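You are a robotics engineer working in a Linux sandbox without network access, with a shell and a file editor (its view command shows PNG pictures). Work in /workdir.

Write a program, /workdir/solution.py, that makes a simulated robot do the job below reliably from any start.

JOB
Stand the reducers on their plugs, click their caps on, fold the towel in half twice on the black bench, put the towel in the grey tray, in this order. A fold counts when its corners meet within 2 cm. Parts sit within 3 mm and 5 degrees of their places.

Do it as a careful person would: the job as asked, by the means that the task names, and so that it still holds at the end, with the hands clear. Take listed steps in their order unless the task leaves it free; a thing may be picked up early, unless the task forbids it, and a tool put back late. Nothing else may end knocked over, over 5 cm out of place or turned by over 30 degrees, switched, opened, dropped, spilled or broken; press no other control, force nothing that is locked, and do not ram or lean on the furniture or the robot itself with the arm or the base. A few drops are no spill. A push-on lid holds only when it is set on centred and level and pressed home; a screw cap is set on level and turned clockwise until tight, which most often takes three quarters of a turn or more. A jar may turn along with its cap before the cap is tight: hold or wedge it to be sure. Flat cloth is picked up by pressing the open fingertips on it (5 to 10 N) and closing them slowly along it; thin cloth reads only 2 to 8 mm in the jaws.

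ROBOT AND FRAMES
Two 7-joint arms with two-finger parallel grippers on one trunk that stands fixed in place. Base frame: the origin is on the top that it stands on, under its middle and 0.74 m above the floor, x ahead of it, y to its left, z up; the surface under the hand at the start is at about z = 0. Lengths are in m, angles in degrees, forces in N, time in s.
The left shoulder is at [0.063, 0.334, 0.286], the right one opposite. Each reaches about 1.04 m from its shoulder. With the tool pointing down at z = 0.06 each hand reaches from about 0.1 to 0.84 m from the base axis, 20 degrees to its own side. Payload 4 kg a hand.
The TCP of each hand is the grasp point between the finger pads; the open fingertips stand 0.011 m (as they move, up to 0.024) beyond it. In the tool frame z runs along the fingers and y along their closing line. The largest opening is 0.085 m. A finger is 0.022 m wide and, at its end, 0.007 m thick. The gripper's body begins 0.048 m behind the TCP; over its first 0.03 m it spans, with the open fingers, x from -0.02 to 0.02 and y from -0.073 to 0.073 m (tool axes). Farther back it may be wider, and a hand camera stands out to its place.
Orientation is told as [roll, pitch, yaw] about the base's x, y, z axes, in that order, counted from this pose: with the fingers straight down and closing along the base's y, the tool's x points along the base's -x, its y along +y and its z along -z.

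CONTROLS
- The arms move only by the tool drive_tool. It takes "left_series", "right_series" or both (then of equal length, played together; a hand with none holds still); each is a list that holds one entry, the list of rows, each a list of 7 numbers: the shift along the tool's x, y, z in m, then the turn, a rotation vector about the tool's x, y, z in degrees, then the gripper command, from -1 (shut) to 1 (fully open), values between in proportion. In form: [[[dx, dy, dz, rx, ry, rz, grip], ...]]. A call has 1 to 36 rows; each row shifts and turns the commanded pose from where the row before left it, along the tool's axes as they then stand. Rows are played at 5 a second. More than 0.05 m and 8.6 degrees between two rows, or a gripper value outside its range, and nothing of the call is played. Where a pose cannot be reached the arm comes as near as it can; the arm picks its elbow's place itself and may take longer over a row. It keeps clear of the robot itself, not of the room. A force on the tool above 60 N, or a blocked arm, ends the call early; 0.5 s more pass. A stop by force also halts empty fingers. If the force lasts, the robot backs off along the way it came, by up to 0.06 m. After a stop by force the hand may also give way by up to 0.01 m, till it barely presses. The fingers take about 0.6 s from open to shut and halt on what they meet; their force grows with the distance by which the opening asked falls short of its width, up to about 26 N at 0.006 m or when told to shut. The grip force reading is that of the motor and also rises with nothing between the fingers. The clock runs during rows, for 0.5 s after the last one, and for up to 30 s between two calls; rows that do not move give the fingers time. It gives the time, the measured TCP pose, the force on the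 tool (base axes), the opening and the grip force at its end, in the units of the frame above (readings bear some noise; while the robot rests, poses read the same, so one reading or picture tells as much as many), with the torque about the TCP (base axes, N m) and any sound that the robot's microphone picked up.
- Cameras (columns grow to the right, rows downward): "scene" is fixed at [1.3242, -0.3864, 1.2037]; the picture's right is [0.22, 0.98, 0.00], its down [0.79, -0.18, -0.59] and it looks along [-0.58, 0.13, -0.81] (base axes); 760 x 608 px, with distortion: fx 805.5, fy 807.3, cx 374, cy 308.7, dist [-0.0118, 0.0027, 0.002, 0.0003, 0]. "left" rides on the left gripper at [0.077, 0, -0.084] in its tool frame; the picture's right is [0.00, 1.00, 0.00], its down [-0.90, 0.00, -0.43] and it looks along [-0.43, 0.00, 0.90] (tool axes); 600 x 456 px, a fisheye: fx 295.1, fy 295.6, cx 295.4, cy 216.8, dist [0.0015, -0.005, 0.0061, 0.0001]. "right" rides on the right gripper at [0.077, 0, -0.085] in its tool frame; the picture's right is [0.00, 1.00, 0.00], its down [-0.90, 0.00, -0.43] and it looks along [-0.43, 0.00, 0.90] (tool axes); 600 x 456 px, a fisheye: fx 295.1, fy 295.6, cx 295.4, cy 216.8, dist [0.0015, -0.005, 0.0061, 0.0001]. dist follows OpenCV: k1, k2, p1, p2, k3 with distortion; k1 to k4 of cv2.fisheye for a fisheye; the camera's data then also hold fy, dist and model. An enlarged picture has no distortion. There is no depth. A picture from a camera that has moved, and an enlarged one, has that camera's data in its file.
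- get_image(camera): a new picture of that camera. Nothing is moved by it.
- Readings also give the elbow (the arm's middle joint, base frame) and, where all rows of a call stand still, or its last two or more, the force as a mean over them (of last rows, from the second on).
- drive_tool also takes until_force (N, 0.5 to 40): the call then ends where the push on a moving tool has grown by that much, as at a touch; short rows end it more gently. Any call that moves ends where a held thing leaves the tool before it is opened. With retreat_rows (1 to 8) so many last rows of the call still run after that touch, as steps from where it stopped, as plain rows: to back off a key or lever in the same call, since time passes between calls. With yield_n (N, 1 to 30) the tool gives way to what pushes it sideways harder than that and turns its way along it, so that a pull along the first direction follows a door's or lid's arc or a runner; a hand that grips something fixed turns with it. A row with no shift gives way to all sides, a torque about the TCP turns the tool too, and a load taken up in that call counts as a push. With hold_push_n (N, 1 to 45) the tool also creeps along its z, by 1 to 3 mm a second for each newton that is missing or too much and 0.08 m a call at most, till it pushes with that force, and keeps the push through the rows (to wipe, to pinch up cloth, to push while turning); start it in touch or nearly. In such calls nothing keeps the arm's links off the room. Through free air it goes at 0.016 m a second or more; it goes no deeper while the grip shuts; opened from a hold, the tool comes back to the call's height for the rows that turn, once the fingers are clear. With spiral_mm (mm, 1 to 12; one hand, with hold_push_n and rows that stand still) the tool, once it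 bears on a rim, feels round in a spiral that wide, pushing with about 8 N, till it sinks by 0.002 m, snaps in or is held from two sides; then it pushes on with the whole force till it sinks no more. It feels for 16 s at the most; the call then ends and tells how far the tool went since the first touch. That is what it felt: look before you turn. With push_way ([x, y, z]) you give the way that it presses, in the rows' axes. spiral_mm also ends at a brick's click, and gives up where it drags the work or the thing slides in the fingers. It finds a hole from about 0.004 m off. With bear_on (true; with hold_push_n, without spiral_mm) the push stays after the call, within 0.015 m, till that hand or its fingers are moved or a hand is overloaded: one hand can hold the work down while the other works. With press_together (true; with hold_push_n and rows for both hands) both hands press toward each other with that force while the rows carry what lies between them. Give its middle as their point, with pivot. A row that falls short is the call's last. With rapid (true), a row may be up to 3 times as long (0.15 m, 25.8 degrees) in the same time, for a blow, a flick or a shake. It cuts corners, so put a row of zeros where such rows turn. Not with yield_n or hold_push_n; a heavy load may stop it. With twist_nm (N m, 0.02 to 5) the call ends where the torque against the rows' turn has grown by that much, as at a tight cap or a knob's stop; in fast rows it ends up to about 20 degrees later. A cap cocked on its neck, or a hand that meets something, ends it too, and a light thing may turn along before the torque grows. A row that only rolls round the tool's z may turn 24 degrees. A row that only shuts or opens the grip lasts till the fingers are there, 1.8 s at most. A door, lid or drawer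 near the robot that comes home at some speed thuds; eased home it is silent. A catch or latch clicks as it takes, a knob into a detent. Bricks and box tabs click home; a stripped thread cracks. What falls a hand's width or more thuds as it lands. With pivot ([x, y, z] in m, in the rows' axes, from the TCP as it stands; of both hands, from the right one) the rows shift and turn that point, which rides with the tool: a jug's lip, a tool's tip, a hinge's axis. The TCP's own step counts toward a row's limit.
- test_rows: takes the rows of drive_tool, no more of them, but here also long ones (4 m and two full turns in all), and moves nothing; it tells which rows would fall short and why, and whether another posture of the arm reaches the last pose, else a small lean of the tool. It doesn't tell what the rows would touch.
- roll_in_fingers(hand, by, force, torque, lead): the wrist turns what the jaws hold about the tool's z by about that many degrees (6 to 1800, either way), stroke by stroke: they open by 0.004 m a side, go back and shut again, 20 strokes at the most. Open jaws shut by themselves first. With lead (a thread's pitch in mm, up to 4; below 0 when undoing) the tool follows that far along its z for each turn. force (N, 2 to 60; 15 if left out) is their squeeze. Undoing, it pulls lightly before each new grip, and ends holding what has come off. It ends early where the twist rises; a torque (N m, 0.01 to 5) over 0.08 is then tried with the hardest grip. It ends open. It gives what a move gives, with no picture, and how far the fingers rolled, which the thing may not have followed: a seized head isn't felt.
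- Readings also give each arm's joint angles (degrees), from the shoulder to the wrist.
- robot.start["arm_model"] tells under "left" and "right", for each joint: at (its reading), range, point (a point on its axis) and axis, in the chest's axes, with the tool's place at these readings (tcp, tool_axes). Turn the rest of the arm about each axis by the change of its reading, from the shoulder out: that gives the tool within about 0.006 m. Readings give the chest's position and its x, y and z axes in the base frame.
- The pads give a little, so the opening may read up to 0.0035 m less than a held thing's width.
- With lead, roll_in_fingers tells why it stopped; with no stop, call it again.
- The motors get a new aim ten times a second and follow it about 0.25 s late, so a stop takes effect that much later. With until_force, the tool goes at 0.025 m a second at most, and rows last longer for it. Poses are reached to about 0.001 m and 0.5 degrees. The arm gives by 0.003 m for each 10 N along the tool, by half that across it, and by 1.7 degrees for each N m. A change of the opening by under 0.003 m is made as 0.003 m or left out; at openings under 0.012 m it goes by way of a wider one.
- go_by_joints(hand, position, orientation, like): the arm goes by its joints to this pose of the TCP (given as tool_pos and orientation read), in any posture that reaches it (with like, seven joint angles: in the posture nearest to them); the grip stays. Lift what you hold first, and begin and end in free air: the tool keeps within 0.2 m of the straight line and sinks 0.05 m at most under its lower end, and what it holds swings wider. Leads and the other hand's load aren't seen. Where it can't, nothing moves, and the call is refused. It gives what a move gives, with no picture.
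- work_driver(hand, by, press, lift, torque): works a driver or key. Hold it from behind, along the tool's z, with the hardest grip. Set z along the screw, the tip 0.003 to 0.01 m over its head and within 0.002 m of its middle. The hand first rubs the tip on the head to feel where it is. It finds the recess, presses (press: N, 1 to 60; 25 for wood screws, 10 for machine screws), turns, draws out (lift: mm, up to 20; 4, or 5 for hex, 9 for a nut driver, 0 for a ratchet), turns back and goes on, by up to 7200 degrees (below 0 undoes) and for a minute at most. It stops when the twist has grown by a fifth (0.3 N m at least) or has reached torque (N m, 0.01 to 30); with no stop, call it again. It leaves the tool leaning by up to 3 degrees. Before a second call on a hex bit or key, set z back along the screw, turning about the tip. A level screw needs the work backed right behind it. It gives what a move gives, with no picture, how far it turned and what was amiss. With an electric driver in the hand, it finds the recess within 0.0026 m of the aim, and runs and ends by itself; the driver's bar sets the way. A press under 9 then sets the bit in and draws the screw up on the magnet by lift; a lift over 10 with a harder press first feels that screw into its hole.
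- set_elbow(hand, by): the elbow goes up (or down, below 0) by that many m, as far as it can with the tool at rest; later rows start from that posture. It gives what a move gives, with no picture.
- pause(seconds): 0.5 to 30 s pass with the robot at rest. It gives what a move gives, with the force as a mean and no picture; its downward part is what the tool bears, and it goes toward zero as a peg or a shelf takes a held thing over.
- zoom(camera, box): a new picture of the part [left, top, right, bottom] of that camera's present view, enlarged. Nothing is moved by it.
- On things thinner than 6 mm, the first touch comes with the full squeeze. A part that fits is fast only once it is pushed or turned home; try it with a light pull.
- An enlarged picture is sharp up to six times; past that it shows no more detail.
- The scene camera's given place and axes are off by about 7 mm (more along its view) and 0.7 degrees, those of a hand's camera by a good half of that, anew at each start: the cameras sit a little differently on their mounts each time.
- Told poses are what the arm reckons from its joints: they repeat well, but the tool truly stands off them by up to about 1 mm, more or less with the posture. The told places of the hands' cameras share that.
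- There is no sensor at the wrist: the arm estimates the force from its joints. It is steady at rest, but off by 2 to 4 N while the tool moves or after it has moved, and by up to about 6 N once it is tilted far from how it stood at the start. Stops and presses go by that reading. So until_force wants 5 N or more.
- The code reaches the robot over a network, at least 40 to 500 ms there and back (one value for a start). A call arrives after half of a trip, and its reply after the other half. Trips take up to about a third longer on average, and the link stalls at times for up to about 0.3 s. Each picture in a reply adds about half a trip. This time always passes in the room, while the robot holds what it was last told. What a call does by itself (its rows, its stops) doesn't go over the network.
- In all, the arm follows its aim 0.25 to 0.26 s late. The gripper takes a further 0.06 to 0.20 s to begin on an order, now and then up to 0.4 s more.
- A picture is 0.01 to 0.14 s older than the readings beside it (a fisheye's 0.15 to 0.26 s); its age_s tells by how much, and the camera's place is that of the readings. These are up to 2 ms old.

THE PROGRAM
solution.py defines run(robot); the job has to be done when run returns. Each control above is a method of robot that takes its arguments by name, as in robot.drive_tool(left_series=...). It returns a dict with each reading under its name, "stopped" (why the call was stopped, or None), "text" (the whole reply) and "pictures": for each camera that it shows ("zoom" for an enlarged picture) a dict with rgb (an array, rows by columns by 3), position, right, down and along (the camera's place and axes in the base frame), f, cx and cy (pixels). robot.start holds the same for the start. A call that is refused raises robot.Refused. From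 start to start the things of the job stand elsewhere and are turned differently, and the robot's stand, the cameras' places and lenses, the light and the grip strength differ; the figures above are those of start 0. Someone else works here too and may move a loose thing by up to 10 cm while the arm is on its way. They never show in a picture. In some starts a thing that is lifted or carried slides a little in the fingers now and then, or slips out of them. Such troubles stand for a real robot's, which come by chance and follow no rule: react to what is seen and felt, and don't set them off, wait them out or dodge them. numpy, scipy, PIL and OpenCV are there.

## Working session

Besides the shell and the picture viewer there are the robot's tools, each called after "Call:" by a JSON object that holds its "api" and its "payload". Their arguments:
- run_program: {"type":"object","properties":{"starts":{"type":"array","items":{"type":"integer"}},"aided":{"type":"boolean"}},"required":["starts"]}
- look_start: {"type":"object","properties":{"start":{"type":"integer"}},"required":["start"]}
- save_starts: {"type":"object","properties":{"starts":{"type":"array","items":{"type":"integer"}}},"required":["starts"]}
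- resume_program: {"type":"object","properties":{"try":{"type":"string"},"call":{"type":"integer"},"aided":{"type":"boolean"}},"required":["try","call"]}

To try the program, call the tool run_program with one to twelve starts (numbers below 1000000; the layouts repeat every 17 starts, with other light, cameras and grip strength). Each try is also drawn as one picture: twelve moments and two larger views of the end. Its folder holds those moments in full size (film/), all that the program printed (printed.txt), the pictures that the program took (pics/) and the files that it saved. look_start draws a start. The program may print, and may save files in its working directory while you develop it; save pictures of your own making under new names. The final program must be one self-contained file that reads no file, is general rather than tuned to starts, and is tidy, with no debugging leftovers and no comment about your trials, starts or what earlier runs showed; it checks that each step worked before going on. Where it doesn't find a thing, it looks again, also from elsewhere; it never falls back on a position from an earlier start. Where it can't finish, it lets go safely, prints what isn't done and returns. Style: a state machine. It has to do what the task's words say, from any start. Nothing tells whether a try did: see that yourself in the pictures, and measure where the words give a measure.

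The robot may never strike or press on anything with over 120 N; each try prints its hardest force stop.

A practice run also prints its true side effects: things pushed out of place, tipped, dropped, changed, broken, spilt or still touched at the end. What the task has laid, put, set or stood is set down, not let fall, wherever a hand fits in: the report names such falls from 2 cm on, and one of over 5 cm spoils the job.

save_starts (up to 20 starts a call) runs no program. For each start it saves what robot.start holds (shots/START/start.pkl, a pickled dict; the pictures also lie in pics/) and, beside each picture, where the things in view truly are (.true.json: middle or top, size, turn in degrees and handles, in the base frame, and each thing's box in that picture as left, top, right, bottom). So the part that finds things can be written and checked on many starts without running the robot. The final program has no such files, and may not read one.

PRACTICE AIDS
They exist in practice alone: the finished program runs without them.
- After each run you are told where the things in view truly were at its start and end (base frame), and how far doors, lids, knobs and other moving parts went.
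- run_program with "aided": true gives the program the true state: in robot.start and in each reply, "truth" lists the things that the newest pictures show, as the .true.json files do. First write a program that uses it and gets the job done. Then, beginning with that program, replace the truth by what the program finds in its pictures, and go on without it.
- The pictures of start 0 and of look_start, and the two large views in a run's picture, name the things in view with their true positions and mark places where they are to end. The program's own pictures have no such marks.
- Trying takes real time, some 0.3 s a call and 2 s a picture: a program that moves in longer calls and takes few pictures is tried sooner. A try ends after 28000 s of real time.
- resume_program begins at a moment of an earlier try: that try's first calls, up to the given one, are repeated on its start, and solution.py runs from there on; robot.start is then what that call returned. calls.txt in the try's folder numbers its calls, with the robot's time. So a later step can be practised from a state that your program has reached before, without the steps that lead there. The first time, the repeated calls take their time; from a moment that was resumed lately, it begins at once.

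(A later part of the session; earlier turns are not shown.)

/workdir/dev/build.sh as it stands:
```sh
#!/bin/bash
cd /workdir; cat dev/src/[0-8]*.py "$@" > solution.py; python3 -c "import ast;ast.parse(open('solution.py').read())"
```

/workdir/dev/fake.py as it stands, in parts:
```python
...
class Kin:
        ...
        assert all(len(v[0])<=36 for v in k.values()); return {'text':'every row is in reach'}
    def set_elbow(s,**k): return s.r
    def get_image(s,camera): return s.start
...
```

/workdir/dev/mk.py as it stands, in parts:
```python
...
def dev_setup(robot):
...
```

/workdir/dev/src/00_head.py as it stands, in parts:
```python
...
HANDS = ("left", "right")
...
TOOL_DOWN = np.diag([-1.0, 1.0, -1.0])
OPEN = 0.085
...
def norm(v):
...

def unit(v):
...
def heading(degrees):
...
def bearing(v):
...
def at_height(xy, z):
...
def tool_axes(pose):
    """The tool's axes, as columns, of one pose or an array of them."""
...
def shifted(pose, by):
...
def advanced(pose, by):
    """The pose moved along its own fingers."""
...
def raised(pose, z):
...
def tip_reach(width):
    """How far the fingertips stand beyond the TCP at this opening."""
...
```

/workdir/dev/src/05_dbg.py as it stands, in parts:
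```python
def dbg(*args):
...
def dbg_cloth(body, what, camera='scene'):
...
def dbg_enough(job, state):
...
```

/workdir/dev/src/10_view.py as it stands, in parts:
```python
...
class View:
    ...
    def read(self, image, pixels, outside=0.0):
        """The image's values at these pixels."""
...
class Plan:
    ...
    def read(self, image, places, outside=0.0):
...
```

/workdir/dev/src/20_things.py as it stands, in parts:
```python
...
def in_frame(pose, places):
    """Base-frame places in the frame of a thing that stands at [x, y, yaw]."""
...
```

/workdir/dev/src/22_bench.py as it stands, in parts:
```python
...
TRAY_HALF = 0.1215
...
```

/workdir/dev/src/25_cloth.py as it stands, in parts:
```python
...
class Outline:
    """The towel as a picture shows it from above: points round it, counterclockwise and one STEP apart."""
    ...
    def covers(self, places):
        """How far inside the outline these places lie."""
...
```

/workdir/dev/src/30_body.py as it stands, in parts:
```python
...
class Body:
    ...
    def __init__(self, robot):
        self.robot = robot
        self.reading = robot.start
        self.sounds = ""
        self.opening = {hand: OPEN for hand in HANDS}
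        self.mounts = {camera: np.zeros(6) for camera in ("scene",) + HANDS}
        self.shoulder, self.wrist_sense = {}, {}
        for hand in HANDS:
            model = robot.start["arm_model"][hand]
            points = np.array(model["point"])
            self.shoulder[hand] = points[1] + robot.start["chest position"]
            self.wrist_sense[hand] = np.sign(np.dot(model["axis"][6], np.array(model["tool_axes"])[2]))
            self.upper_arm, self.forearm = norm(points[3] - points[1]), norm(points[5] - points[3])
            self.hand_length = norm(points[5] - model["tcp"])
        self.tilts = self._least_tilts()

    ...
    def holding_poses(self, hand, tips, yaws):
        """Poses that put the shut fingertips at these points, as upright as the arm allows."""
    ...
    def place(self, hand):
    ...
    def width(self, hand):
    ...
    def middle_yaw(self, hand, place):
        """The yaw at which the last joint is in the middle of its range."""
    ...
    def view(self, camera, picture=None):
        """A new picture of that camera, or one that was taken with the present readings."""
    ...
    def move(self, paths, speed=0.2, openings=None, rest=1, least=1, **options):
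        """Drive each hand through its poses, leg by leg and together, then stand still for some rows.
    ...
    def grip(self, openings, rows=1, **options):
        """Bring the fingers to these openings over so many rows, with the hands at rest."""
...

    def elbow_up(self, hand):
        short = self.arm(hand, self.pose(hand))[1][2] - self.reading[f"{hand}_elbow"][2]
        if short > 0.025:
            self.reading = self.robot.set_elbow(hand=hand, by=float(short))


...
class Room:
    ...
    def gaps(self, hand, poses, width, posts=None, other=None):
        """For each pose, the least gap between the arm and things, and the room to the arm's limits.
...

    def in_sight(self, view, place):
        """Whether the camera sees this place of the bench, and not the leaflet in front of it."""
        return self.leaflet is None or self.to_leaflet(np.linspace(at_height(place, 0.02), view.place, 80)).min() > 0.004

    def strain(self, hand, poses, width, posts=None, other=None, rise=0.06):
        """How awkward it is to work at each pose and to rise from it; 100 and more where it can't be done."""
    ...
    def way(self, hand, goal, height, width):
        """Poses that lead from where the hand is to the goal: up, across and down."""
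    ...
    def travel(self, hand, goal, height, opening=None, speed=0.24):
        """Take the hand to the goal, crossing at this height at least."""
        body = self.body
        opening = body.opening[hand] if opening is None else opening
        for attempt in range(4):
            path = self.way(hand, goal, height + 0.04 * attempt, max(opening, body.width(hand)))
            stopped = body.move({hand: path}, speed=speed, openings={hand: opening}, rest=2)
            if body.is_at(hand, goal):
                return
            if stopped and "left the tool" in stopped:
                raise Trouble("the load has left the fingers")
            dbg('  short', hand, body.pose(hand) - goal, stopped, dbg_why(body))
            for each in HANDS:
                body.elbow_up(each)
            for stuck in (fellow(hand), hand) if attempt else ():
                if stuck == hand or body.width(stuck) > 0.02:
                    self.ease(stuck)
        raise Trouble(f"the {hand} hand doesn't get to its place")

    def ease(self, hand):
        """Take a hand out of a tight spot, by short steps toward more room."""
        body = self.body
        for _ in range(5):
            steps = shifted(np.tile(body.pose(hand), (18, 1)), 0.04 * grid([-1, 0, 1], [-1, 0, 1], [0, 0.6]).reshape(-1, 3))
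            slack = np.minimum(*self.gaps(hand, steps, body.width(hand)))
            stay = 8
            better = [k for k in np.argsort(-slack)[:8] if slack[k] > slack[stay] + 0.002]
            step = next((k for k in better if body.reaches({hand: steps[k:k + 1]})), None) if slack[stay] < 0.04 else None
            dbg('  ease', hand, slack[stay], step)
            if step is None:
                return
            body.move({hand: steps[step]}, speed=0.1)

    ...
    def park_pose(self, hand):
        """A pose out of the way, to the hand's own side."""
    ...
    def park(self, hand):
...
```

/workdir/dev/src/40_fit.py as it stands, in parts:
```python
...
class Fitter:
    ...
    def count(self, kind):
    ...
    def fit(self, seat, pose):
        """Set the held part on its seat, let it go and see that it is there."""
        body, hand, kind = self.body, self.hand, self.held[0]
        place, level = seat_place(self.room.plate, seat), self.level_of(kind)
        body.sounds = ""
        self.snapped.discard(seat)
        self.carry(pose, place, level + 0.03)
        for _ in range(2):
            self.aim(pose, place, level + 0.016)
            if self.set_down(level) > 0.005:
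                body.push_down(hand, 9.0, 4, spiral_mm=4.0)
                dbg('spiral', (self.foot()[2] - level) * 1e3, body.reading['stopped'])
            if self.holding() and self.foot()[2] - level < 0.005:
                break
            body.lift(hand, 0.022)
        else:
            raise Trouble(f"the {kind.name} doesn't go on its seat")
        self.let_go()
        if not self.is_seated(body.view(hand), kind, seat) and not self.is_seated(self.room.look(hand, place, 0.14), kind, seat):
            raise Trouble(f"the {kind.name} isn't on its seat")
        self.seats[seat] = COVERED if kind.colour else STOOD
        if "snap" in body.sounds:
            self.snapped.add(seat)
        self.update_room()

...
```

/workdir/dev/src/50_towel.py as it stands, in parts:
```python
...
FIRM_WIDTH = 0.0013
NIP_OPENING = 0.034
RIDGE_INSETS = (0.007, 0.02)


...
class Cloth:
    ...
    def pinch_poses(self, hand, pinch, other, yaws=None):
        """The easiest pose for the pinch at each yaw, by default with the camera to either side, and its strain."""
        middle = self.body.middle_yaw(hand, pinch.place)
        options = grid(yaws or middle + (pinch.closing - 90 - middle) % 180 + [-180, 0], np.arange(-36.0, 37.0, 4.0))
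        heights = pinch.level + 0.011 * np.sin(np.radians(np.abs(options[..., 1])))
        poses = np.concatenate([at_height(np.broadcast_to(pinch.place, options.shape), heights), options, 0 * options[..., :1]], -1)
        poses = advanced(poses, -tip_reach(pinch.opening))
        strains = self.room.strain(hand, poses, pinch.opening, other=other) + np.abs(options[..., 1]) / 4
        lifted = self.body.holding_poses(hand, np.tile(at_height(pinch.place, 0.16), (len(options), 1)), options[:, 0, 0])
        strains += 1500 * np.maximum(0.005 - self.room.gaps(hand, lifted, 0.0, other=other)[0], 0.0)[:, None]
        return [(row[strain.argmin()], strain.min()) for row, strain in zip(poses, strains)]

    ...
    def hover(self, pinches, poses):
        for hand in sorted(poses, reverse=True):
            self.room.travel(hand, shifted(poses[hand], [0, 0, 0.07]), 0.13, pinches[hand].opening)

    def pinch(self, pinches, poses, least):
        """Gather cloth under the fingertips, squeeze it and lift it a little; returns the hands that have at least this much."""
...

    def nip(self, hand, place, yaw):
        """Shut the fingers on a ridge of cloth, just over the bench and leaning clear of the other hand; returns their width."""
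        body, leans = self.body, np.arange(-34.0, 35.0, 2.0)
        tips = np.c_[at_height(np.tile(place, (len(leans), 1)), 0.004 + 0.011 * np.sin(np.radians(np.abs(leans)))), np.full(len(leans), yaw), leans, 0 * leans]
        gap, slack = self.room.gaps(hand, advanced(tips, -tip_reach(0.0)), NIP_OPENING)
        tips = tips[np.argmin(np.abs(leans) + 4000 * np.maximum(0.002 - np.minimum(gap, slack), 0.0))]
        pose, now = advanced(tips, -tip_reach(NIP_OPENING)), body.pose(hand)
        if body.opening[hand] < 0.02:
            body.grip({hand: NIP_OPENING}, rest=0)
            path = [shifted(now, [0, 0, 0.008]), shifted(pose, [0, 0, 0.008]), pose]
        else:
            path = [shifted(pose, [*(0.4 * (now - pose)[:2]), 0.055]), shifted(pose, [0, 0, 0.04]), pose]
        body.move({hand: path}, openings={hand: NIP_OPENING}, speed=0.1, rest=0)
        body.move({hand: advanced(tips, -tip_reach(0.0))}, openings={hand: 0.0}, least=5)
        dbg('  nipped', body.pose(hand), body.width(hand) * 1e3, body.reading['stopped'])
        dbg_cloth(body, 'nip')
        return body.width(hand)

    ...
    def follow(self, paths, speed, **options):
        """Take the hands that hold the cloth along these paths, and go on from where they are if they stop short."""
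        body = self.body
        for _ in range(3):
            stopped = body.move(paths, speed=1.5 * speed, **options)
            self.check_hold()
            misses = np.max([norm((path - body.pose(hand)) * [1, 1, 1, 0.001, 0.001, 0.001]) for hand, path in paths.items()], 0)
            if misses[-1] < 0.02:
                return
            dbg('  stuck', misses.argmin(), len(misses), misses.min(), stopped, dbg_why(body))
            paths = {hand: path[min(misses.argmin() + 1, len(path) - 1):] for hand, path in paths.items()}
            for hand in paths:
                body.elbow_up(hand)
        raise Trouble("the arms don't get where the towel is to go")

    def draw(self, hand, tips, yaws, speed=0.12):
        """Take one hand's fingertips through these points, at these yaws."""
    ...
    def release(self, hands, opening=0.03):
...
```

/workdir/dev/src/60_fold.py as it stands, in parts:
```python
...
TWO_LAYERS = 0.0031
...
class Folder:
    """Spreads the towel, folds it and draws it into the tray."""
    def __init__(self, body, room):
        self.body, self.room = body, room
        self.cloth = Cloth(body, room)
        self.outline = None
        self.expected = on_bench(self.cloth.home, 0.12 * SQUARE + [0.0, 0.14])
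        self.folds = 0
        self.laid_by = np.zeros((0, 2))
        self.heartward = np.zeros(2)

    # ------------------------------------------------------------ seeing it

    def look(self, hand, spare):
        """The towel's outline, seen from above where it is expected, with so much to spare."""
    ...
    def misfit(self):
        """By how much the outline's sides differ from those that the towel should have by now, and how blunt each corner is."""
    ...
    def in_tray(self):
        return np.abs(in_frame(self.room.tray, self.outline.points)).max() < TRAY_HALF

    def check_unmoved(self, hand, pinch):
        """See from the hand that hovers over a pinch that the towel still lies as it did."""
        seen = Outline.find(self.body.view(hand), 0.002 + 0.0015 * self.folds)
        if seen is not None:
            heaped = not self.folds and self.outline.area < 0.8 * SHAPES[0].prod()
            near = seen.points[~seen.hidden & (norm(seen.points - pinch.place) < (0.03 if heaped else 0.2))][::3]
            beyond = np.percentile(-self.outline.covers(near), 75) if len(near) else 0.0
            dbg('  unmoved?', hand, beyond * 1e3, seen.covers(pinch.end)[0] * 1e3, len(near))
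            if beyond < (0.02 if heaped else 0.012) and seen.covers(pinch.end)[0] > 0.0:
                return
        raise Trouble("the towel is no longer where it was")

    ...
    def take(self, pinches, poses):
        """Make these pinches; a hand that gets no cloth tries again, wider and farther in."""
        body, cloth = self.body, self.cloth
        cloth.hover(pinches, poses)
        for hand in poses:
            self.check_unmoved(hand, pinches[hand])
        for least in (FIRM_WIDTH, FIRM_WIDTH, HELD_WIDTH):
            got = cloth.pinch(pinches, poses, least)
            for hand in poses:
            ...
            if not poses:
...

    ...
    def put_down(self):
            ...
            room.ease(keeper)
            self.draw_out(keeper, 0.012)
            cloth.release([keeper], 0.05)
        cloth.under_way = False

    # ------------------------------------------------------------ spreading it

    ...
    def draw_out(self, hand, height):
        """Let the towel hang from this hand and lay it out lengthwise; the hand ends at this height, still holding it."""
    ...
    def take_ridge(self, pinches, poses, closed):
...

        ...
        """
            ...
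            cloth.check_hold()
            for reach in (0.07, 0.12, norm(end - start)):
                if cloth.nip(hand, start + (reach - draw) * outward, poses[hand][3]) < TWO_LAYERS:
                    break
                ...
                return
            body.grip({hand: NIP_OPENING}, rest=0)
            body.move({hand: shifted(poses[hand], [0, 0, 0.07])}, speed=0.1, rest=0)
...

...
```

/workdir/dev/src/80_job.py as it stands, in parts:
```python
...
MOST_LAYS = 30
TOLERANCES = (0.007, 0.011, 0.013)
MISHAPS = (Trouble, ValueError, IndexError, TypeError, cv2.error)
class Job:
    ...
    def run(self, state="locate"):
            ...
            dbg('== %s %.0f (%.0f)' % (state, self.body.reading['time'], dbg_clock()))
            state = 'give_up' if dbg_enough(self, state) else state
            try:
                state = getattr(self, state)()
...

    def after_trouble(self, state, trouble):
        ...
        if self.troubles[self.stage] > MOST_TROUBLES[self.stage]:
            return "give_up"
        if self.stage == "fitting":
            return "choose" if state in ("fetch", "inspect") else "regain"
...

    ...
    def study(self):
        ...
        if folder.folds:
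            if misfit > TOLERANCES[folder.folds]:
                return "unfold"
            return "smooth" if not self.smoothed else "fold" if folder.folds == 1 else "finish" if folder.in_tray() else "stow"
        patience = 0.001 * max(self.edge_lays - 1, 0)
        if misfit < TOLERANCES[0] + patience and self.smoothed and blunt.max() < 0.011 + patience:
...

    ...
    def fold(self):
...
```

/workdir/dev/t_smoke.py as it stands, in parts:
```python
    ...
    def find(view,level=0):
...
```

View /workdir/view/t.png

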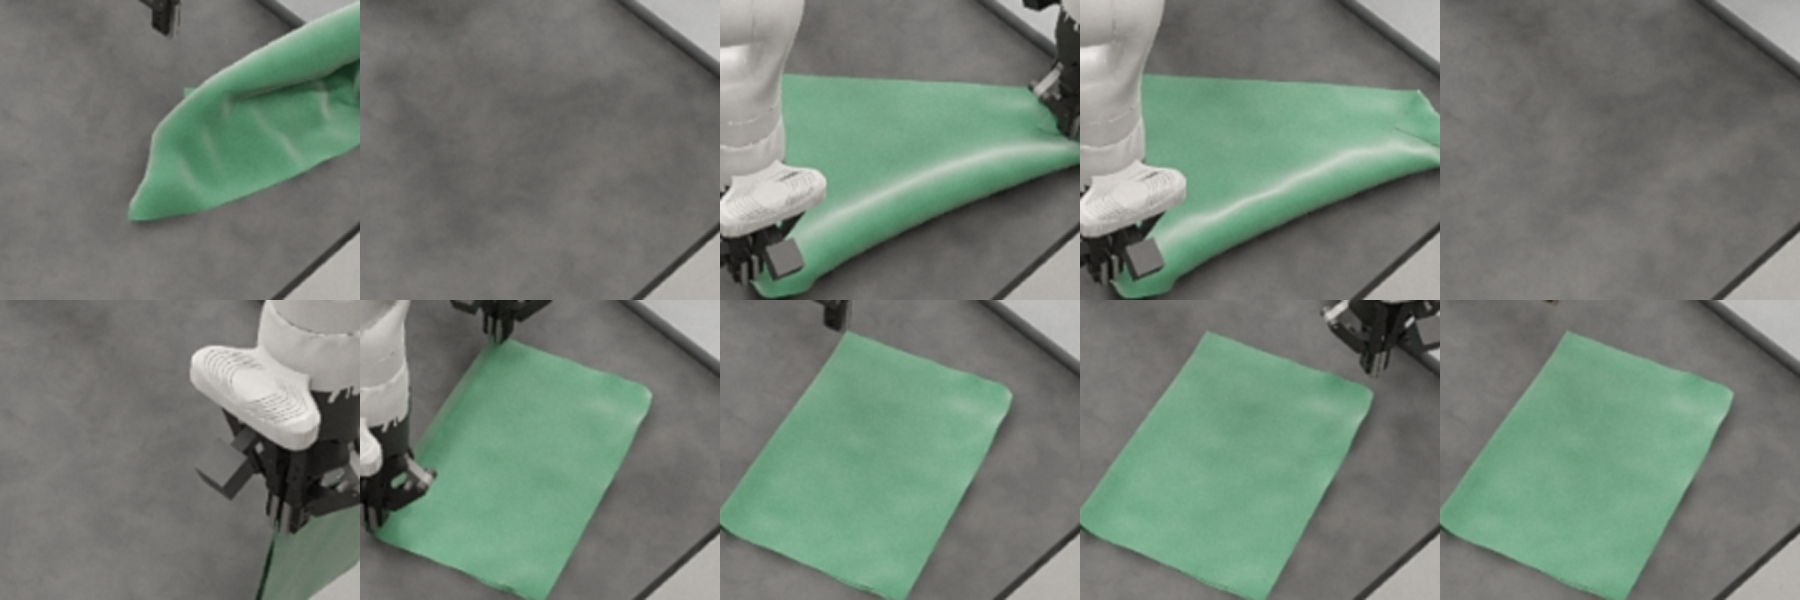

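```bash
cd /workdir; for f in x19 x20 x21 x22 x23; do echo "--- $f"; cat dev/$f.py | cut -c1-170 | head -32; done | head -120; cat dev/xl.py dev/h1.py dev/mk.py dev/bx.sh | cut -c1-200; grep -n -E " (70[5-9]|71[0-2])\.[0-9] s" runs/093_start119/calls.txt
```

```text
--- x19
def moved(x, what, c0, along):
    t = [t for t in x.robot.get_image(camera='scene')['truth'] if t['name'] == 'towel'][0]; c = np.array(t['own_corners'])
    dbg('   ', what, 'along', ((c - c0)[:, :2] @ along * 1e3).round().astype(int), 'across', ((c - c0)[:, :2] @ across(along) * 1e3).round().astype(int), 'z', (c[:, 2] * 
def run(robot):
    x = X(robot); f, cloth, body = x.f, x.cloth, x.body
    c0 = x.corners(); along = unit(c0[1, :2] - c0[0, :2]); h = 'left'; b = body
    def see(what):
        robot.zoom(camera=h, box=[175, 130, 415, 310]); moved(x, what, c0, along)
    see('now')
    for z in (0.02, 0.02, 0.04):
        b.move({k: shifted(b.pose(k), [0, 0, z]) for k in HANDS}, speed=0.06); see('up')
    cloth.hands = list(HANDS); cloth.turns = cloth.turns_of({h: body.pose(h) for h in HANDS})
    length, width = SHAPES[1]
    drape = Drape.of(cloth.span()[4] - 0.002, length / 2 - 0.022, 0.022, width, width)
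    f.lay(drape); cloth.release(HANDS, 0.04); f.folds = 2
    f.survey(); f.misfit()
    f.stow(); f.survey(); f.misfit(); x.zoom(x.corners().mean(0), 0.06)
--- x20
H, START, LEAN, ZIP, TIPZ, INSET, CIN, PITCH, LAY, STOW, LEAD = 0.012, 0.065, 30.0, 0.008, 0.004, 0.02, 0.008, 0.0, True, False, 0.022
def moved(x, what, c0, along):
    t = [t for t in x.robot.get_image(camera='scene')['truth'] if t['name'] == 'towel'][0]; c = np.array(t['own_corners'])
    dbg('   ', what, 'along', ((c - c0)[:, :2] @ along * 1e3).round().astype(int), 'across', ((c - c0)[:, :2] @ across(along) * 1e3).round().astype(int), 'z', (c[:, 2] * 
def tip_pose(place, z, yaw, lean, opening):
    return advanced(np.r_[place[:2], z + 0.011 * np.sin(np.radians(abs(lean))), yaw, lean, 0.0], -tip_reach(opening))
def run(robot):
    x = X(robot); f, cloth, body = x.f, x.cloth, x.body; b = body
    corners = x.half(); c0 = x.corners(); along = unit(c0[1, :2] - c0[0, :2])
    pinches = fold_pinches(corners, (CIN, INSET), opening=0.053, gathered=0.01, rise=0.0015)
    strain, shared, poses = cloth.pair_options(pinches)[0]
    closed = next(h for h in HANDS if shared[h] is pinches[0]); h = fellow(closed)
    out = unit(pinches[1].place - pinches[0].place); yaw = poses[h][3]
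    sign = np.sign(-tool_axes(np.r_[0, 0, 0, yaw, 10, 0])[:2, 2] @ out)
    def see(what):
        robot.zoom(camera=h, box=[175, 130, 415, 330]); moved(x, what, c0, along); x.zoom(pinches[1].place - 0.07 * out, 0.12)
    cloth.hover(shared, poses)
    cloth.pinch(shared, {closed: poses[closed]})
    tips = b.tips(closed); p = b.pose(closed)
    b.move({closed: advanced(np.r_[tips[:2], tips[2] + H, p[3], p[4] + sign * PITCH, p[5]], -tip_reach(0))}, speed=0.06)
    see('closed')
    a = pinches[0].place + START * out
    first = tip_pose(a, TIPZ, yaw, sign * LEAN, 0.04)
    dbg('gap', x.room.gaps(h, np.array([first, shifted(first, [0, 0, 0.04])]), 0.04))
    b.move({h: [shifted(first, [*(0.04 * out), 0.055]), shifted(first, [0, 0, 0.04]), first]}, openings={h: 0.04}, speed=0.1)
    b.move({h: tip_pose(a, TIPZ, yaw, sign * LEAN, ZIP)}, openings={h: ZIP}, least=4)
    see('straddle')
    L = norm(pinches[1].place - a)
    path = [tip_pose(a + s * L * out, TIPZ, yaw, sign * LEAN * (1 - s), ZIP) for s in np.linspace(0, 1, 9)[1:]]
    b.move({h: path[:4]}, speed=0.05); see('half')
    b.move({h: path[4:]}, speed=0.05); see('end')
    b.grip({h: 0.0}, rest=1); b.move({h: raised(b.pose(h), b.pose(closed)[2])}); see('shut')
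--- x21
H, START, LEAN, ZIP, TIPZ, INSET, CIN, PITCH, LAY, STOW, LEAD = 0.012, 0.065, 30.0, 0.008, 0.004, 0.02, 0.008, 0.0, True, False, 0.022
STATIONS, WIDE = ((0.07, 30), (0.12, 12), (0.165, 0)), 0.034
def moved(x, what, c0, along):
    t = [t for t in x.robot.get_image(camera='scene')['truth'] if t['name'] == 'towel'][0]; c = np.array(t['own_corners'])
    dbg('   ', what, 'along', ((c - c0)[:, :2] @ along * 1e3).round().astype(int), 'across', ((c - c0)[:, :2] @ across(along) * 1e3).round().astype(int), 'z', (c[:, 2] * 
def tip_pose(place, z, yaw, lean, opening):
    return advanced(np.r_[place[:2], z + 0.011 * np.sin(np.radians(abs(lean))), yaw, lean, 0.0], -tip_reach(opening))
def run(robot):
    x = X(robot); f, cloth, body = x.f, x.cloth, x.body; b = body
    corners = x.half(); c0 = x.corners(); along = unit(c0[1, :2] - c0[0, :2])
    pinches = fold_pinches(corners, (CIN, INSET), opening=0.053, gathered=0.01, rise=0.0015)
    strain, shared, poses = cloth.pair_options(pinches)[0]
    closed = next(h for h in HANDS if shared[h] is pinches[0]); h = fellow(closed)
    out = unit(pinches[1].place - pinches[0].place); yaw = poses[h][3]
    sign = np.sign(-tool_axes(np.r_[0, 0, 0, yaw, 10, 0])[:2, 2] @ out)
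    def see(what):
        robot.zoom(camera=h, box=[175, 130, 415, 330]); moved(x, what, c0, along); x.zoom(pinches[1].place - 0.07 * out, 0.12)
    cloth.hover(shared, poses)
    cloth.pinch(shared, {closed: poses[closed]})
    tips = b.tips(closed); p = b.pose(closed)
    b.move({closed: advanced(np.r_[tips[:2], tips[2] + H, p[3], p[4] + sign * PITCH, p[5]], -tip_reach(0))}, speed=0.06)
    see('closed')
    for k, (d, lean) in enumerate(STATIONS):
        a = pinches[0].place + d * out
        first = tip_pose(a, TIPZ, yaw, sign * lean, WIDE)
        if k:
            b.grip({h: WIDE}, rest=0)
            b.move({h: [shifted(b.pose(h), [0, 0, 0.008]), shifted(first, [0, 0, 0.008]), first]}, speed=0.1, rest=0)
        else:
            b.move({h: [shifted(first, [*(0.04 * out), 0.055]), shifted(first, [0, 0, 0.04]), first]}, openings={h: WIDE}, speed=0.1, rest=0)
        b.move({h: tip_pose(a, TIPZ, yaw, sign * lean, 0.0)}, openings={h: 0.0}, least=5)
        see('station')
--- x22
H, START, LEAN, ZIP, TIPZ, INSET, CIN, PITCH, LAY, STOW, LEAD = 0.012, 0.065, 30.0, 0.008, 0.004, 0.02, 0.008, 0.0, True, False, 0.022
STATIONS, WIDE = ((0.07, 30), (0.12, 12), (0.165, 0)), 0.034
UPTO, DRAW = 0.03, 0.005
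def moved(x, what, c0, along):
    t = [t for t in x.robot.get_image(camera='scene')['truth'] if t['name'] == 'towel'][0]; c = np.array(t['own_corners'])
    dbg('   ', what, 'along', ((c - c0)[:, :2] @ along * 1e3).round().astype(int), 'across', ((c - c0)[:, :2] @ across(along) * 1e3).round().astype(int), 'z', (c[:, 2] * 
def tip_pose(place, z, yaw, lean, opening):
    return advanced(np.r_[place[:2], z + 0.011 * np.sin(np.radians(abs(lean))), yaw, lean, 0.0], -tip_reach(opening))
def run(robot):
    x = X(robot); f, cloth, body = x.f, x.cloth, x.body; b = body
    corners = x.half(); c0 = x.corners(); along = unit(c0[1, :2] - c0[0, :2])
    pinches = fold_pinches(corners, (CIN, INSET), opening=0.053, gathered=0.01, rise=0.0015)
    strain, shared, poses = cloth.pair_options(pinches)[0]
    closed = next(h for h in HANDS if shared[h] is pinches[0]); h = fellow(closed)
    out = unit(pinches[1].place - pinches[0].place); yaw = poses[h][3]
    sign = np.sign(-tool_axes(np.r_[0, 0, 0, yaw, 10, 0])[:2, 2] @ out)
    def see(what):
        robot.zoom(camera=h, box=[175, 130, 415, 330]); moved(x, what, c0, along)
    cloth.hover(shared, poses)
    cloth.pinch(shared, {closed: poses[closed]})
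    tips = b.tips(closed); p = b.pose(closed)
    see('closed')
    b.move({closed: [shifted(p, [0, 0, UPTO]), shifted(p, [*(-DRAW * out), UPTO]), shifted(p, [*(-DRAW * out), H])]}, speed=0.06)
    see('drawn')
    for q in pinches: q.place = q.place - DRAW * out
    for k, (d, lean) in enumerate(STATIONS):
        a = pinches[0].place + d * out
        first = tip_pose(a, TIPZ, yaw, sign * lean, WIDE)
        if k:
            b.grip({h: WIDE}, rest=0)
            b.move({h: [shifted(b.pose(h), [0, 0, 0.008]), shifted(first, [0, 0, 0.008]), first]}, speed=0.1, rest=0)
        else:
--- x23
def run(robot):
    x = X(robot); f, cloth, body = x.f, x.cloth, x.body

class X:
    def __init__(self, robot):
        self.robot = robot
        self.job = dev_setup(robot); self.body, self.room = self.job.body, self.job.room
        self.f = Folder(self.body, self.room); self.cloth = self.f.cloth
    def corners(self):
        r = self.robot.get_image(camera='scene')
        return np.array([x for x in r['truth'] if x['name'] == 'towel'][0]['own_corners'])
    def state(self, what, hands=HANDS):
        b = self.body
        dbg(what, *[x for h in hands for x in (h[0], b.tips(h), b.force(h), b.width(h) * 1e3)], b.reading['stopped'])
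    def shots(self, what, hands=HANDS):
        self.state(what, hands)
        for h in hands[1:]: self.robot.get_image(camera=h)
        dbg_cloth(self.body, what, hands[0])
    def bis(self, c, k): return unit(unit(c[k - 1, :2] - c[k, :2]) + unit(c[(k + 1) % 4, :2] - c[k, :2]))
    def pose(self, hand, place, closing, opening, level=0.002, other=None):
        p = Pinch(np.array(place[:2]), closing, opening, level=level)
        return min(self.cloth.pinch_poses(hand, p, self.room.park_pose(fellow(hand)) if other is None else other), key=lambda o: o[1])[0]
    def down(self, poses, opening, force=6.0, **k):
        b = self.body
        for h in poses: self.room.travel(h, shifted(poses[h], [0, 0, 0.045]), 0.07, opening)
        b.move(poses, speed=0.08)
        b.stay(poses, 4, hold_push_n=force, **k)
    def up(self, hands, by=0.05):
        self.body.move({h: shifted(self.body.pose(h), [0, 0, by]) for h in hands}, speed=0.1)
    def slide(self, moves, force, speed=0.04):
        self.body.move({h: shifted(self.body.pose(h), v) for h, v in moves.items()}, speed=speed, hold_push_n=force, rest=0)
    def tip_pinch(self, h, place, inward, outer, opening, keep, gathered=0.0, rise=0.0, force=6.0):
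        b = self.body
        P = {h: self.pose(h, place[:2] + (outer + opening / 2) * inward, bearing(inward), opening)}
        self.down(P, opening, force)
        b.move({h: shifted(b.pose(h), keep * (opening - gathered) / 2 * inward)}, openings={h: gathered}, least=5, hold_push_n=force, rest=0)
        if gathered:
            b.move({h: shifted(b.pose(h), [0, 0, rise])}, rest=0)
            b.grip({h: 0.0}, rest=0)
        self.up([h], 0.05)
    def zoom(self, place, half=0.09):
        if not hasattr(self, 'scene'): self.scene = self.body.view('scene')
        c = self.scene.project(at_height(place, 0.02)); r = half / self.scene.pixel_size(at_height(place, 0.0))
        self.robot.zoom(camera='scene', box=[int(c[0] - r), int(c[1] - 0.8 * r), int(c[0] + r), int(c[1] + 0.8 * r)])
    def half(self, folds=1):
        f = self.f; f.folds = folds
        f.outline = Outline.find(self.body.view('right'), 0.002 + 0.0015 * folds)
        c = self.corners()[:, :2]; q = f.outline.quadrangle()[0]
        mids = np.array([q[:2].mean(0), q[2:].mean(0)])
        f.laid_by = mids[[norm(mids - c.mean(0)).argmax()]]
        f.misfit(); dbg_cloth(self.body, 'start')
        return f.long_middles()

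def run(robot):
    job = dev_setup(robot)
    job.folder = Folder(job.body, job.room); job.stage = "towel"
    job.run("study")
# mk.py RUNDIR TIME -> call number; writes dev/st_<run>.py
import sys, re, pickle
R = '/workdir/runs/' + sys.argv[1]; T = float(sys.argv[2]); n = int(R.split('start')[1])
calls = [l.split() for l in open(R + '/calls.txt') if re.match(r'\d+ ', l)]
print([c[:4] for c in calls if abs(float(c[1]) - T) < 3])
t = open(R + '/dbg.txt').read(); S = t[t.index('STATE') + 6:].splitlines()[0]
st = pickle.load(open('/workdir/shots/%d/start.pkl' % (n % 17), 'rb'))
open('/workdir/dev/st_%s.py' % sys.argv[1], 'w').write('''
ARM_MODEL = %r
S = %s
def dev_setup(robot):
    robot.start.setdefault("arm_model", ARM_MODEL)
    robot.start.setdefault("chest position", %r)
    job = Job(robot); body, room = job.body, job.room
    for h in HANDS:
        w = body.width(h)
        body.opening[h] = OPEN if w > 0.08 else 0.0 if w < 0.015 else w
    for k in ('brink', 'plate', 'leaflet', 'tray'): setattr(room, k, np.array(S[k]))
    body.mounts = {k: np.array(v) for k, v in S['mounts'].items()}
    job.fitter.seats = [CLICKED] * 6; job.fitter.update_room()
    return job
''' % (st['arm_model'], S, list(st['chest position'])))
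#!/bin/bash
# bx.sh STATE FILE "python assignments"
cd /workdir; echo "$3" > /tmp/extra.py; ./dev/build.sh dev/st_$1.py dev/xl.py dev/$2.py /tmp/extra.py
465:465 707.1 s drive_tool
466:466 708.4 s drive_tool
467:467 710.2 s drive_tool
468:468 711.4 s drive_tool
469:469 711.4 s get_image
```

```bash
cd /workdir; cp -r dev/src dev/src_bak3; python3 - <<'EOF'
def edit(p,*pairs):
    p='dev/src/'+p; s=open(p).read()
    for a,b in pairs:
        assert s.count(a)==1,(p,a,s.count(a)); s=s.replace(a,b)
    open(p,'w').write(s)
edit('30_body.py',
("self.shoulder, self.wrist_sense = {}, {}","self.shoulder, self.shoulder_sense, self.wrist_sense = {}, {}, {}"),
("            self.wrist_sense[hand] = np.sign(","            self.shoulder_sense[hand] = np.sign(model[\"axis\"][0][2])\n            self.wrist_sense[hand] = np.sign("),
("    def elbow_up(self, hand):",'''    def plain_posture(self, hand, pose):
        """Rough joint angles for this pose, with the whole arm in one upright plane."""
        facing = self.shoulder_sense[hand] * bearing(pose[:2] - self.shoulder[hand][:2])
        return np.array([facing, 25.0, 0.0, 75.0, 0.0, 80.0, self.wrist_sense[hand] * (self.middle_yaw(hand, pose) - pose[3])])

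    def is_twisted(self, hand):
        """Whether the arm has drifted into a posture in which its joints soon come to their ends."""
        return np.abs(self.reading[f"{hand}_joint angles"] - self.plain_posture(hand, self.pose(hand)))[[0, 2, 4]].max() > 85.0

    def is_empty(self, hand):
        return self.width(hand) > 0.02 and self.opening[hand] > self.width(hand) - 0.005

    def untwist(self, hand, pose):
        """Go to this pose by the joints, in a plain posture; False if that can't be done."""
        orientation = Rotation.from_matrix(tool_axes(pose) @ TOOL_DOWN).as_euler("xyz", degrees=True)
        before = self.reading[hand + '_joint angles']; dbg('  untwist', hand, before, pose)
        try:
            self.reading = self.robot.go_by_joints(hand=hand, position=pose[:3].tolist(), orientation=orientation.tolist(),
                                                   like=self.plain_posture(hand, pose).tolist())
        except self.robot.Refused as refusal:
            dbg('  untwist refused', str(refusal)[:200])
            return False
        dbg('  untwisted', self.reading[hand + '_joint angles'], self.reading['stopped'])
        return not self.is_twisted(hand)

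    def elbow_up(self, hand):'''),
("""        for attempt in range(4):
            path = self.way(""","""        for attempt in range(4):
            if body.is_empty(hand) and (attempt == 2 or body.is_twisted(hand)):
                self.unwind(hand)
            path = self.way("""),
("    def ease(self, hand):",'''    def unwind(self, hand):
        """Lift an empty hand over everything, and give its arm a plain posture again."""
        body = self.body
        body.move({hand: raised(body.pose(hand), 0.24)} if body.place(hand)[2] < 0.24 else {hand: body.pose(hand)})
        facing = bearing(body.place(hand)[:2] - body.shoulder[hand][:2])
        turns = facing + np.array([0.0, -25.0, 25.0])
        poses = np.c_[body.shoulder[hand][:2] + 0.48 * heading(turns), np.full(3, 0.34), turns + 180.0, np.zeros((3, 2))]
        for pose in [*poses[self.gaps(hand, poses, OPEN)[0] > 0.03], self.park_pose(hand)]:
            if body.untwist(hand, pose):
                return

    def ease(self, hand):'''),
("    def in_sight(self, view, place):",'''    def at_rim(self, places):
        """Whether a finger that passes over these places may catch the tray's rim."""
        return np.abs(np.abs(in_frame(self.tray, places)).max(-1) - TRAY_HALF).min() < 0.013

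    def in_sight(self, view, place):'''),
)
edit('50_towel.py',
("RIDGE_INSETS = (0.007, 0.02)","RIDGE_INSETS = (0.007, 0.02)\nNIPS = ((0.07, 0.004, 0.034), (0.12, 0.004, 0.034), (None, 0.004, 0.034))"),
("NIP_OPENING = 0.034\n",""),
("        return [(row[strain.argmin()], strain.min())","        strains += 100 * self.room.at_rim(pinch.place + np.linspace(-1, 1, 7)[:, None] * (pinch.opening / 2 + 0.006) * heading(pinch.closing))\n        return [(row[strain.argmin()], strain.min())"),
("""            self.room.travel(hand, shifted(poses[hand], [0, 0, 0.07]), 0.13, pinches[hand].opening)
""","""            for _ in range(2):
                self.room.travel(hand, shifted(poses[hand], [0, 0, 0.07]), 0.13, pinches[hand].opening)
                if not self.body.is_twisted(hand):
                    break
"""),
("def nip(self, hand, place, yaw):","def nip(self, hand, place, yaw, level, opening):"),
("0.004 + 0.011 * np.sin(np.radians(np.abs(leans))))","level + 0.011 * np.sin(np.radians(np.abs(leans))))"),
("advanced(tips, -tip_reach(0.0)), NIP_OPENING)","advanced(tips, -tip_reach(0.0)), opening)"),
("-tip_reach(NIP_OPENING)","-tip_reach(opening)"),
("body.grip({hand: NIP_OPENING}, rest=0)","body.grip({hand: opening}, rest=0)"),
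("openings={hand: NIP_OPENING}","openings={hand: opening}"),
("""            for hand in paths:
                body.elbow_up(hand)
""","""            for hand in paths:
                if len(self.hands) == 1 and body.is_twisted(hand) and body.place(hand)[2] > 0.12:
                    body.untwist(hand, body.pose(hand))
                body.elbow_up(hand)
"""),
)
edit('60_fold.py',
("        self.heartward = np.zeros(2)\n","        self.heartward = np.zeros(2)\n        self.doubted = np.zeros((0, 2))\n"),
("        return np.abs(in_frame(self.room.tray, self.outline.points)).max() < TRAY_HALF","        return np.percentile(np.abs(in_frame(self.room.tray, self.outline.points)).max(1), 90) < TRAY_HALF + 0.01"),
('''still lies as it did."""
''','''still lies as it did, unless a second survey has shown that."""
        if np.any(norm(self.doubted - pinch.place) < 0.008):
            return
'''),
("""seen.covers(pinch.end)[0] > 0.0:
                return
""","""seen.covers(pinch.end)[0] > -0.004:
                return
        self.doubted = np.r_[self.doubted, [pinch.place]]
"""),
("""        cloth.hover(pinches, poses)
        for hand in poses:
            self.check_unmoved(hand, pinches[hand])
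""","""        cloth.hover(pinches, poses)
        for hand in poses:
            self.check_unmoved(hand, pinches[hand])
        self.doubted = np.zeros((0, 2))
"""),
("""            self.draw_out(keeper, 0.012)
            cloth.release""","""            try:
                self.draw_out(keeper, 0.012)
            except Trouble:
                body.move({keeper: body.holding_poses(keeper, at_height(cloth.home, 0.04), body.pose(keeper)[3])}, speed=0.12)
            cloth.release"""),
("""            for reach in (0.07, 0.12, norm(end - start)):
                if cloth.nip(hand, start + (reach - draw) * outward, poses[hand][3]) < TWO_LAYERS:""","""            for reach, level, opening in NIPS:
                if cloth.nip(hand, start + ((reach or norm(end - start)) - draw) * outward, poses[hand][3], level, opening) < TWO_LAYERS:"""),
("body.grip({hand: NIP_OPENING}, rest=0)","body.grip({hand: 0.034}, rest=0)"),
)
edit('80_job.py',
("TOLERANCES = (0.007, 0.011, 0.013)","MOST_TIME = 2400.0\nTOLERANCES = (0.007, 0.009, 0.0078)"),
("            state = 'give_up' if dbg_enough(self, state) else state\n","            if state in (\"choose\", \"study\") and self.body.reading[\"time\"] > MOST_TIME and not (self.folder and self.folder.folds):\n                state = \"give_up\"\n"),
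("""            if misfit > TOLERANCES[folder.folds]:
                return "unfold"
            return "smooth" if not self.smoothed else "fold" if folder.folds == 1 else "finish" if folder.in_tray() else "stow"
""","""            if folder.folds == 2 and folder.in_tray():
                return "finish" if self.smoothed else "smooth"
            hurried = self.body.reading["time"] > MOST_TIME - 300
            if misfit > TOLERANCES[folder.folds] * (2.0 if hurried else 1.0 if self.smoothed else 1.3):
                return "unfold"
            return "smooth" if not self.smoothed else "fold" if folder.folds == 1 else "stow"
"""),
('return "give_up"\n        if self.stage == "fitting":','return "done" if state == "give_up" else "give_up"\n        if self.stage == "fitting":'),
)
EOF
sed -i '/^def dbg_enough/,$d' dev/src/05_dbg.py
cat > dev/x26.py <<'EOF'
UNW = False
def run(robot):
    job = dev_setup(robot); f = job.folder = Folder(job.body, job.room); f.folds = 1; body = job.body
    f.outline = Outline.find(body.view('right'), 0.0035)
    c = np.array([x for x in robot.get_image(camera='scene')['truth'] if x['name'] == 'towel'][0]['own_corners'])[:, :2]
    f.heartward = unit(f.outline.middle - c.mean(0)); f.misfit()
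    class Stop(Exception): pass
    def stop(*a): raise Stop
    if not LAY: f.lay = stop
    try: f.fold(); dbg_cloth(body, 'end')
    except Stop: pass
    if UNW:
        f.cloth.release(HANDS, 0.04)
        body.reading = robot.go_by_joints(hand='right', position=[0.5, -0.45, 0.34], orientation=[0, 0, 160], like=[170, -30, 170, 80, 0, 80, 0]); dbg('tw', body.reading['right_joint angles'], body.is_twisted('right'), body.reading['time'])
        job.room.park('left'); job.room.look('right', f.outline.middle, 0.25); dbg('after', body.reading['right_joint angles'], body.reading['time'])
EOF
python3 dev/mk.py 093_start119 711; ./dev/build.sh; sed -i 's/def set_elbow(s,\*\*k): return s.r/def set_elbow(s,**k): return s.r\n    def go_by_joints(s,**k): return s.r/' dev/fake.py; python3 dev/t_smoke.py 102 2>&1 | grep -E "TROUBLE|Done|Not|Error|time"; echo "LAY=False; UNW=True; NIPS=((0.07,0.006,0.034),(0.12,0.008,0.028),(None,0.005,0.028))" > /tmp/extra.py; ./dev/build.sh dev/st_093_start119.py dev/x26.py /tmp/extra.py
```

```text
[['466', '708.4', 's', 'drive_tool'], ['467', '710.2', 's', 'drive_tool'], ['468', '711.4', 's', 'drive_tool'], ['469', '711.4', 's', 'get_image']]
Done: reducers stood, caps clicked on, towel folded twice and in the tray.
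102 time 11.328425407409668 491.4999999999999
Not done: 1 towel to put in the tray.
```

```bash
cd /workdir; ls; cat /tmp/extra.py; cat dev/x26.py; wc -l dev/src/*.py
```

```text
dev
pics
runs
shots
solution.py
start0
view
LAY=False; UNW=True; NIPS=((0.07,0.006,0.034),(0.12,0.008,0.028),(None,0.005,0.028))
UNW = False
def run(robot):
    job = dev_setup(robot); f = job.folder = Folder(job.body, job.room); f.folds = 1; body = job.body
    f.outline = Outline.find(body.view('right'), 0.0035)
    c = np.array([x for x in robot.get_image(camera='scene')['truth'] if x['name'] == 'towel'][0]['own_corners'])[:, :2]
    f.heartward = unit(f.outline.middle - c.mean(0)); f.misfit()
    class Stop(Exception): pass
    def stop(*a): raise Stop
    if not LAY: f.lay = stop
    try: f.fold(); dbg_cloth(body, 'end')
    except Stop: pass
    if UNW:
        f.cloth.release(HANDS, 0.04)
        body.reading = robot.go_by_joints(hand='right', position=[0.5, -0.45, 0.34], orientation=[0, 0, 160], like=[170, -30, 170, 80, 0, 80, 0]); dbg('tw', body.reading['right_joint angles'], body.is_twisted('right'), body.reading['time'])
        job.room.park('left'); job.room.look('right', f.outline.middle, 0.25); dbg('after', body.reading['right_joint angles'], body.reading['time'])
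   118 dev/src/00_head.py
    51 dev/src/05_dbg.py
   218 dev/src/10_view.py
   267 dev/src/20_things.py
    54 dev/src/21_lying.py
    54 dev/src/22_bench.py
    93 dev/src/25_cloth.py
   410 dev/src/30_body.py
   416 dev/src/40_fit.py
   376 dev/src/50_towel.py
   372 dev/src/60_fold.py
   292 dev/src/80_job.py
  2721 total
```

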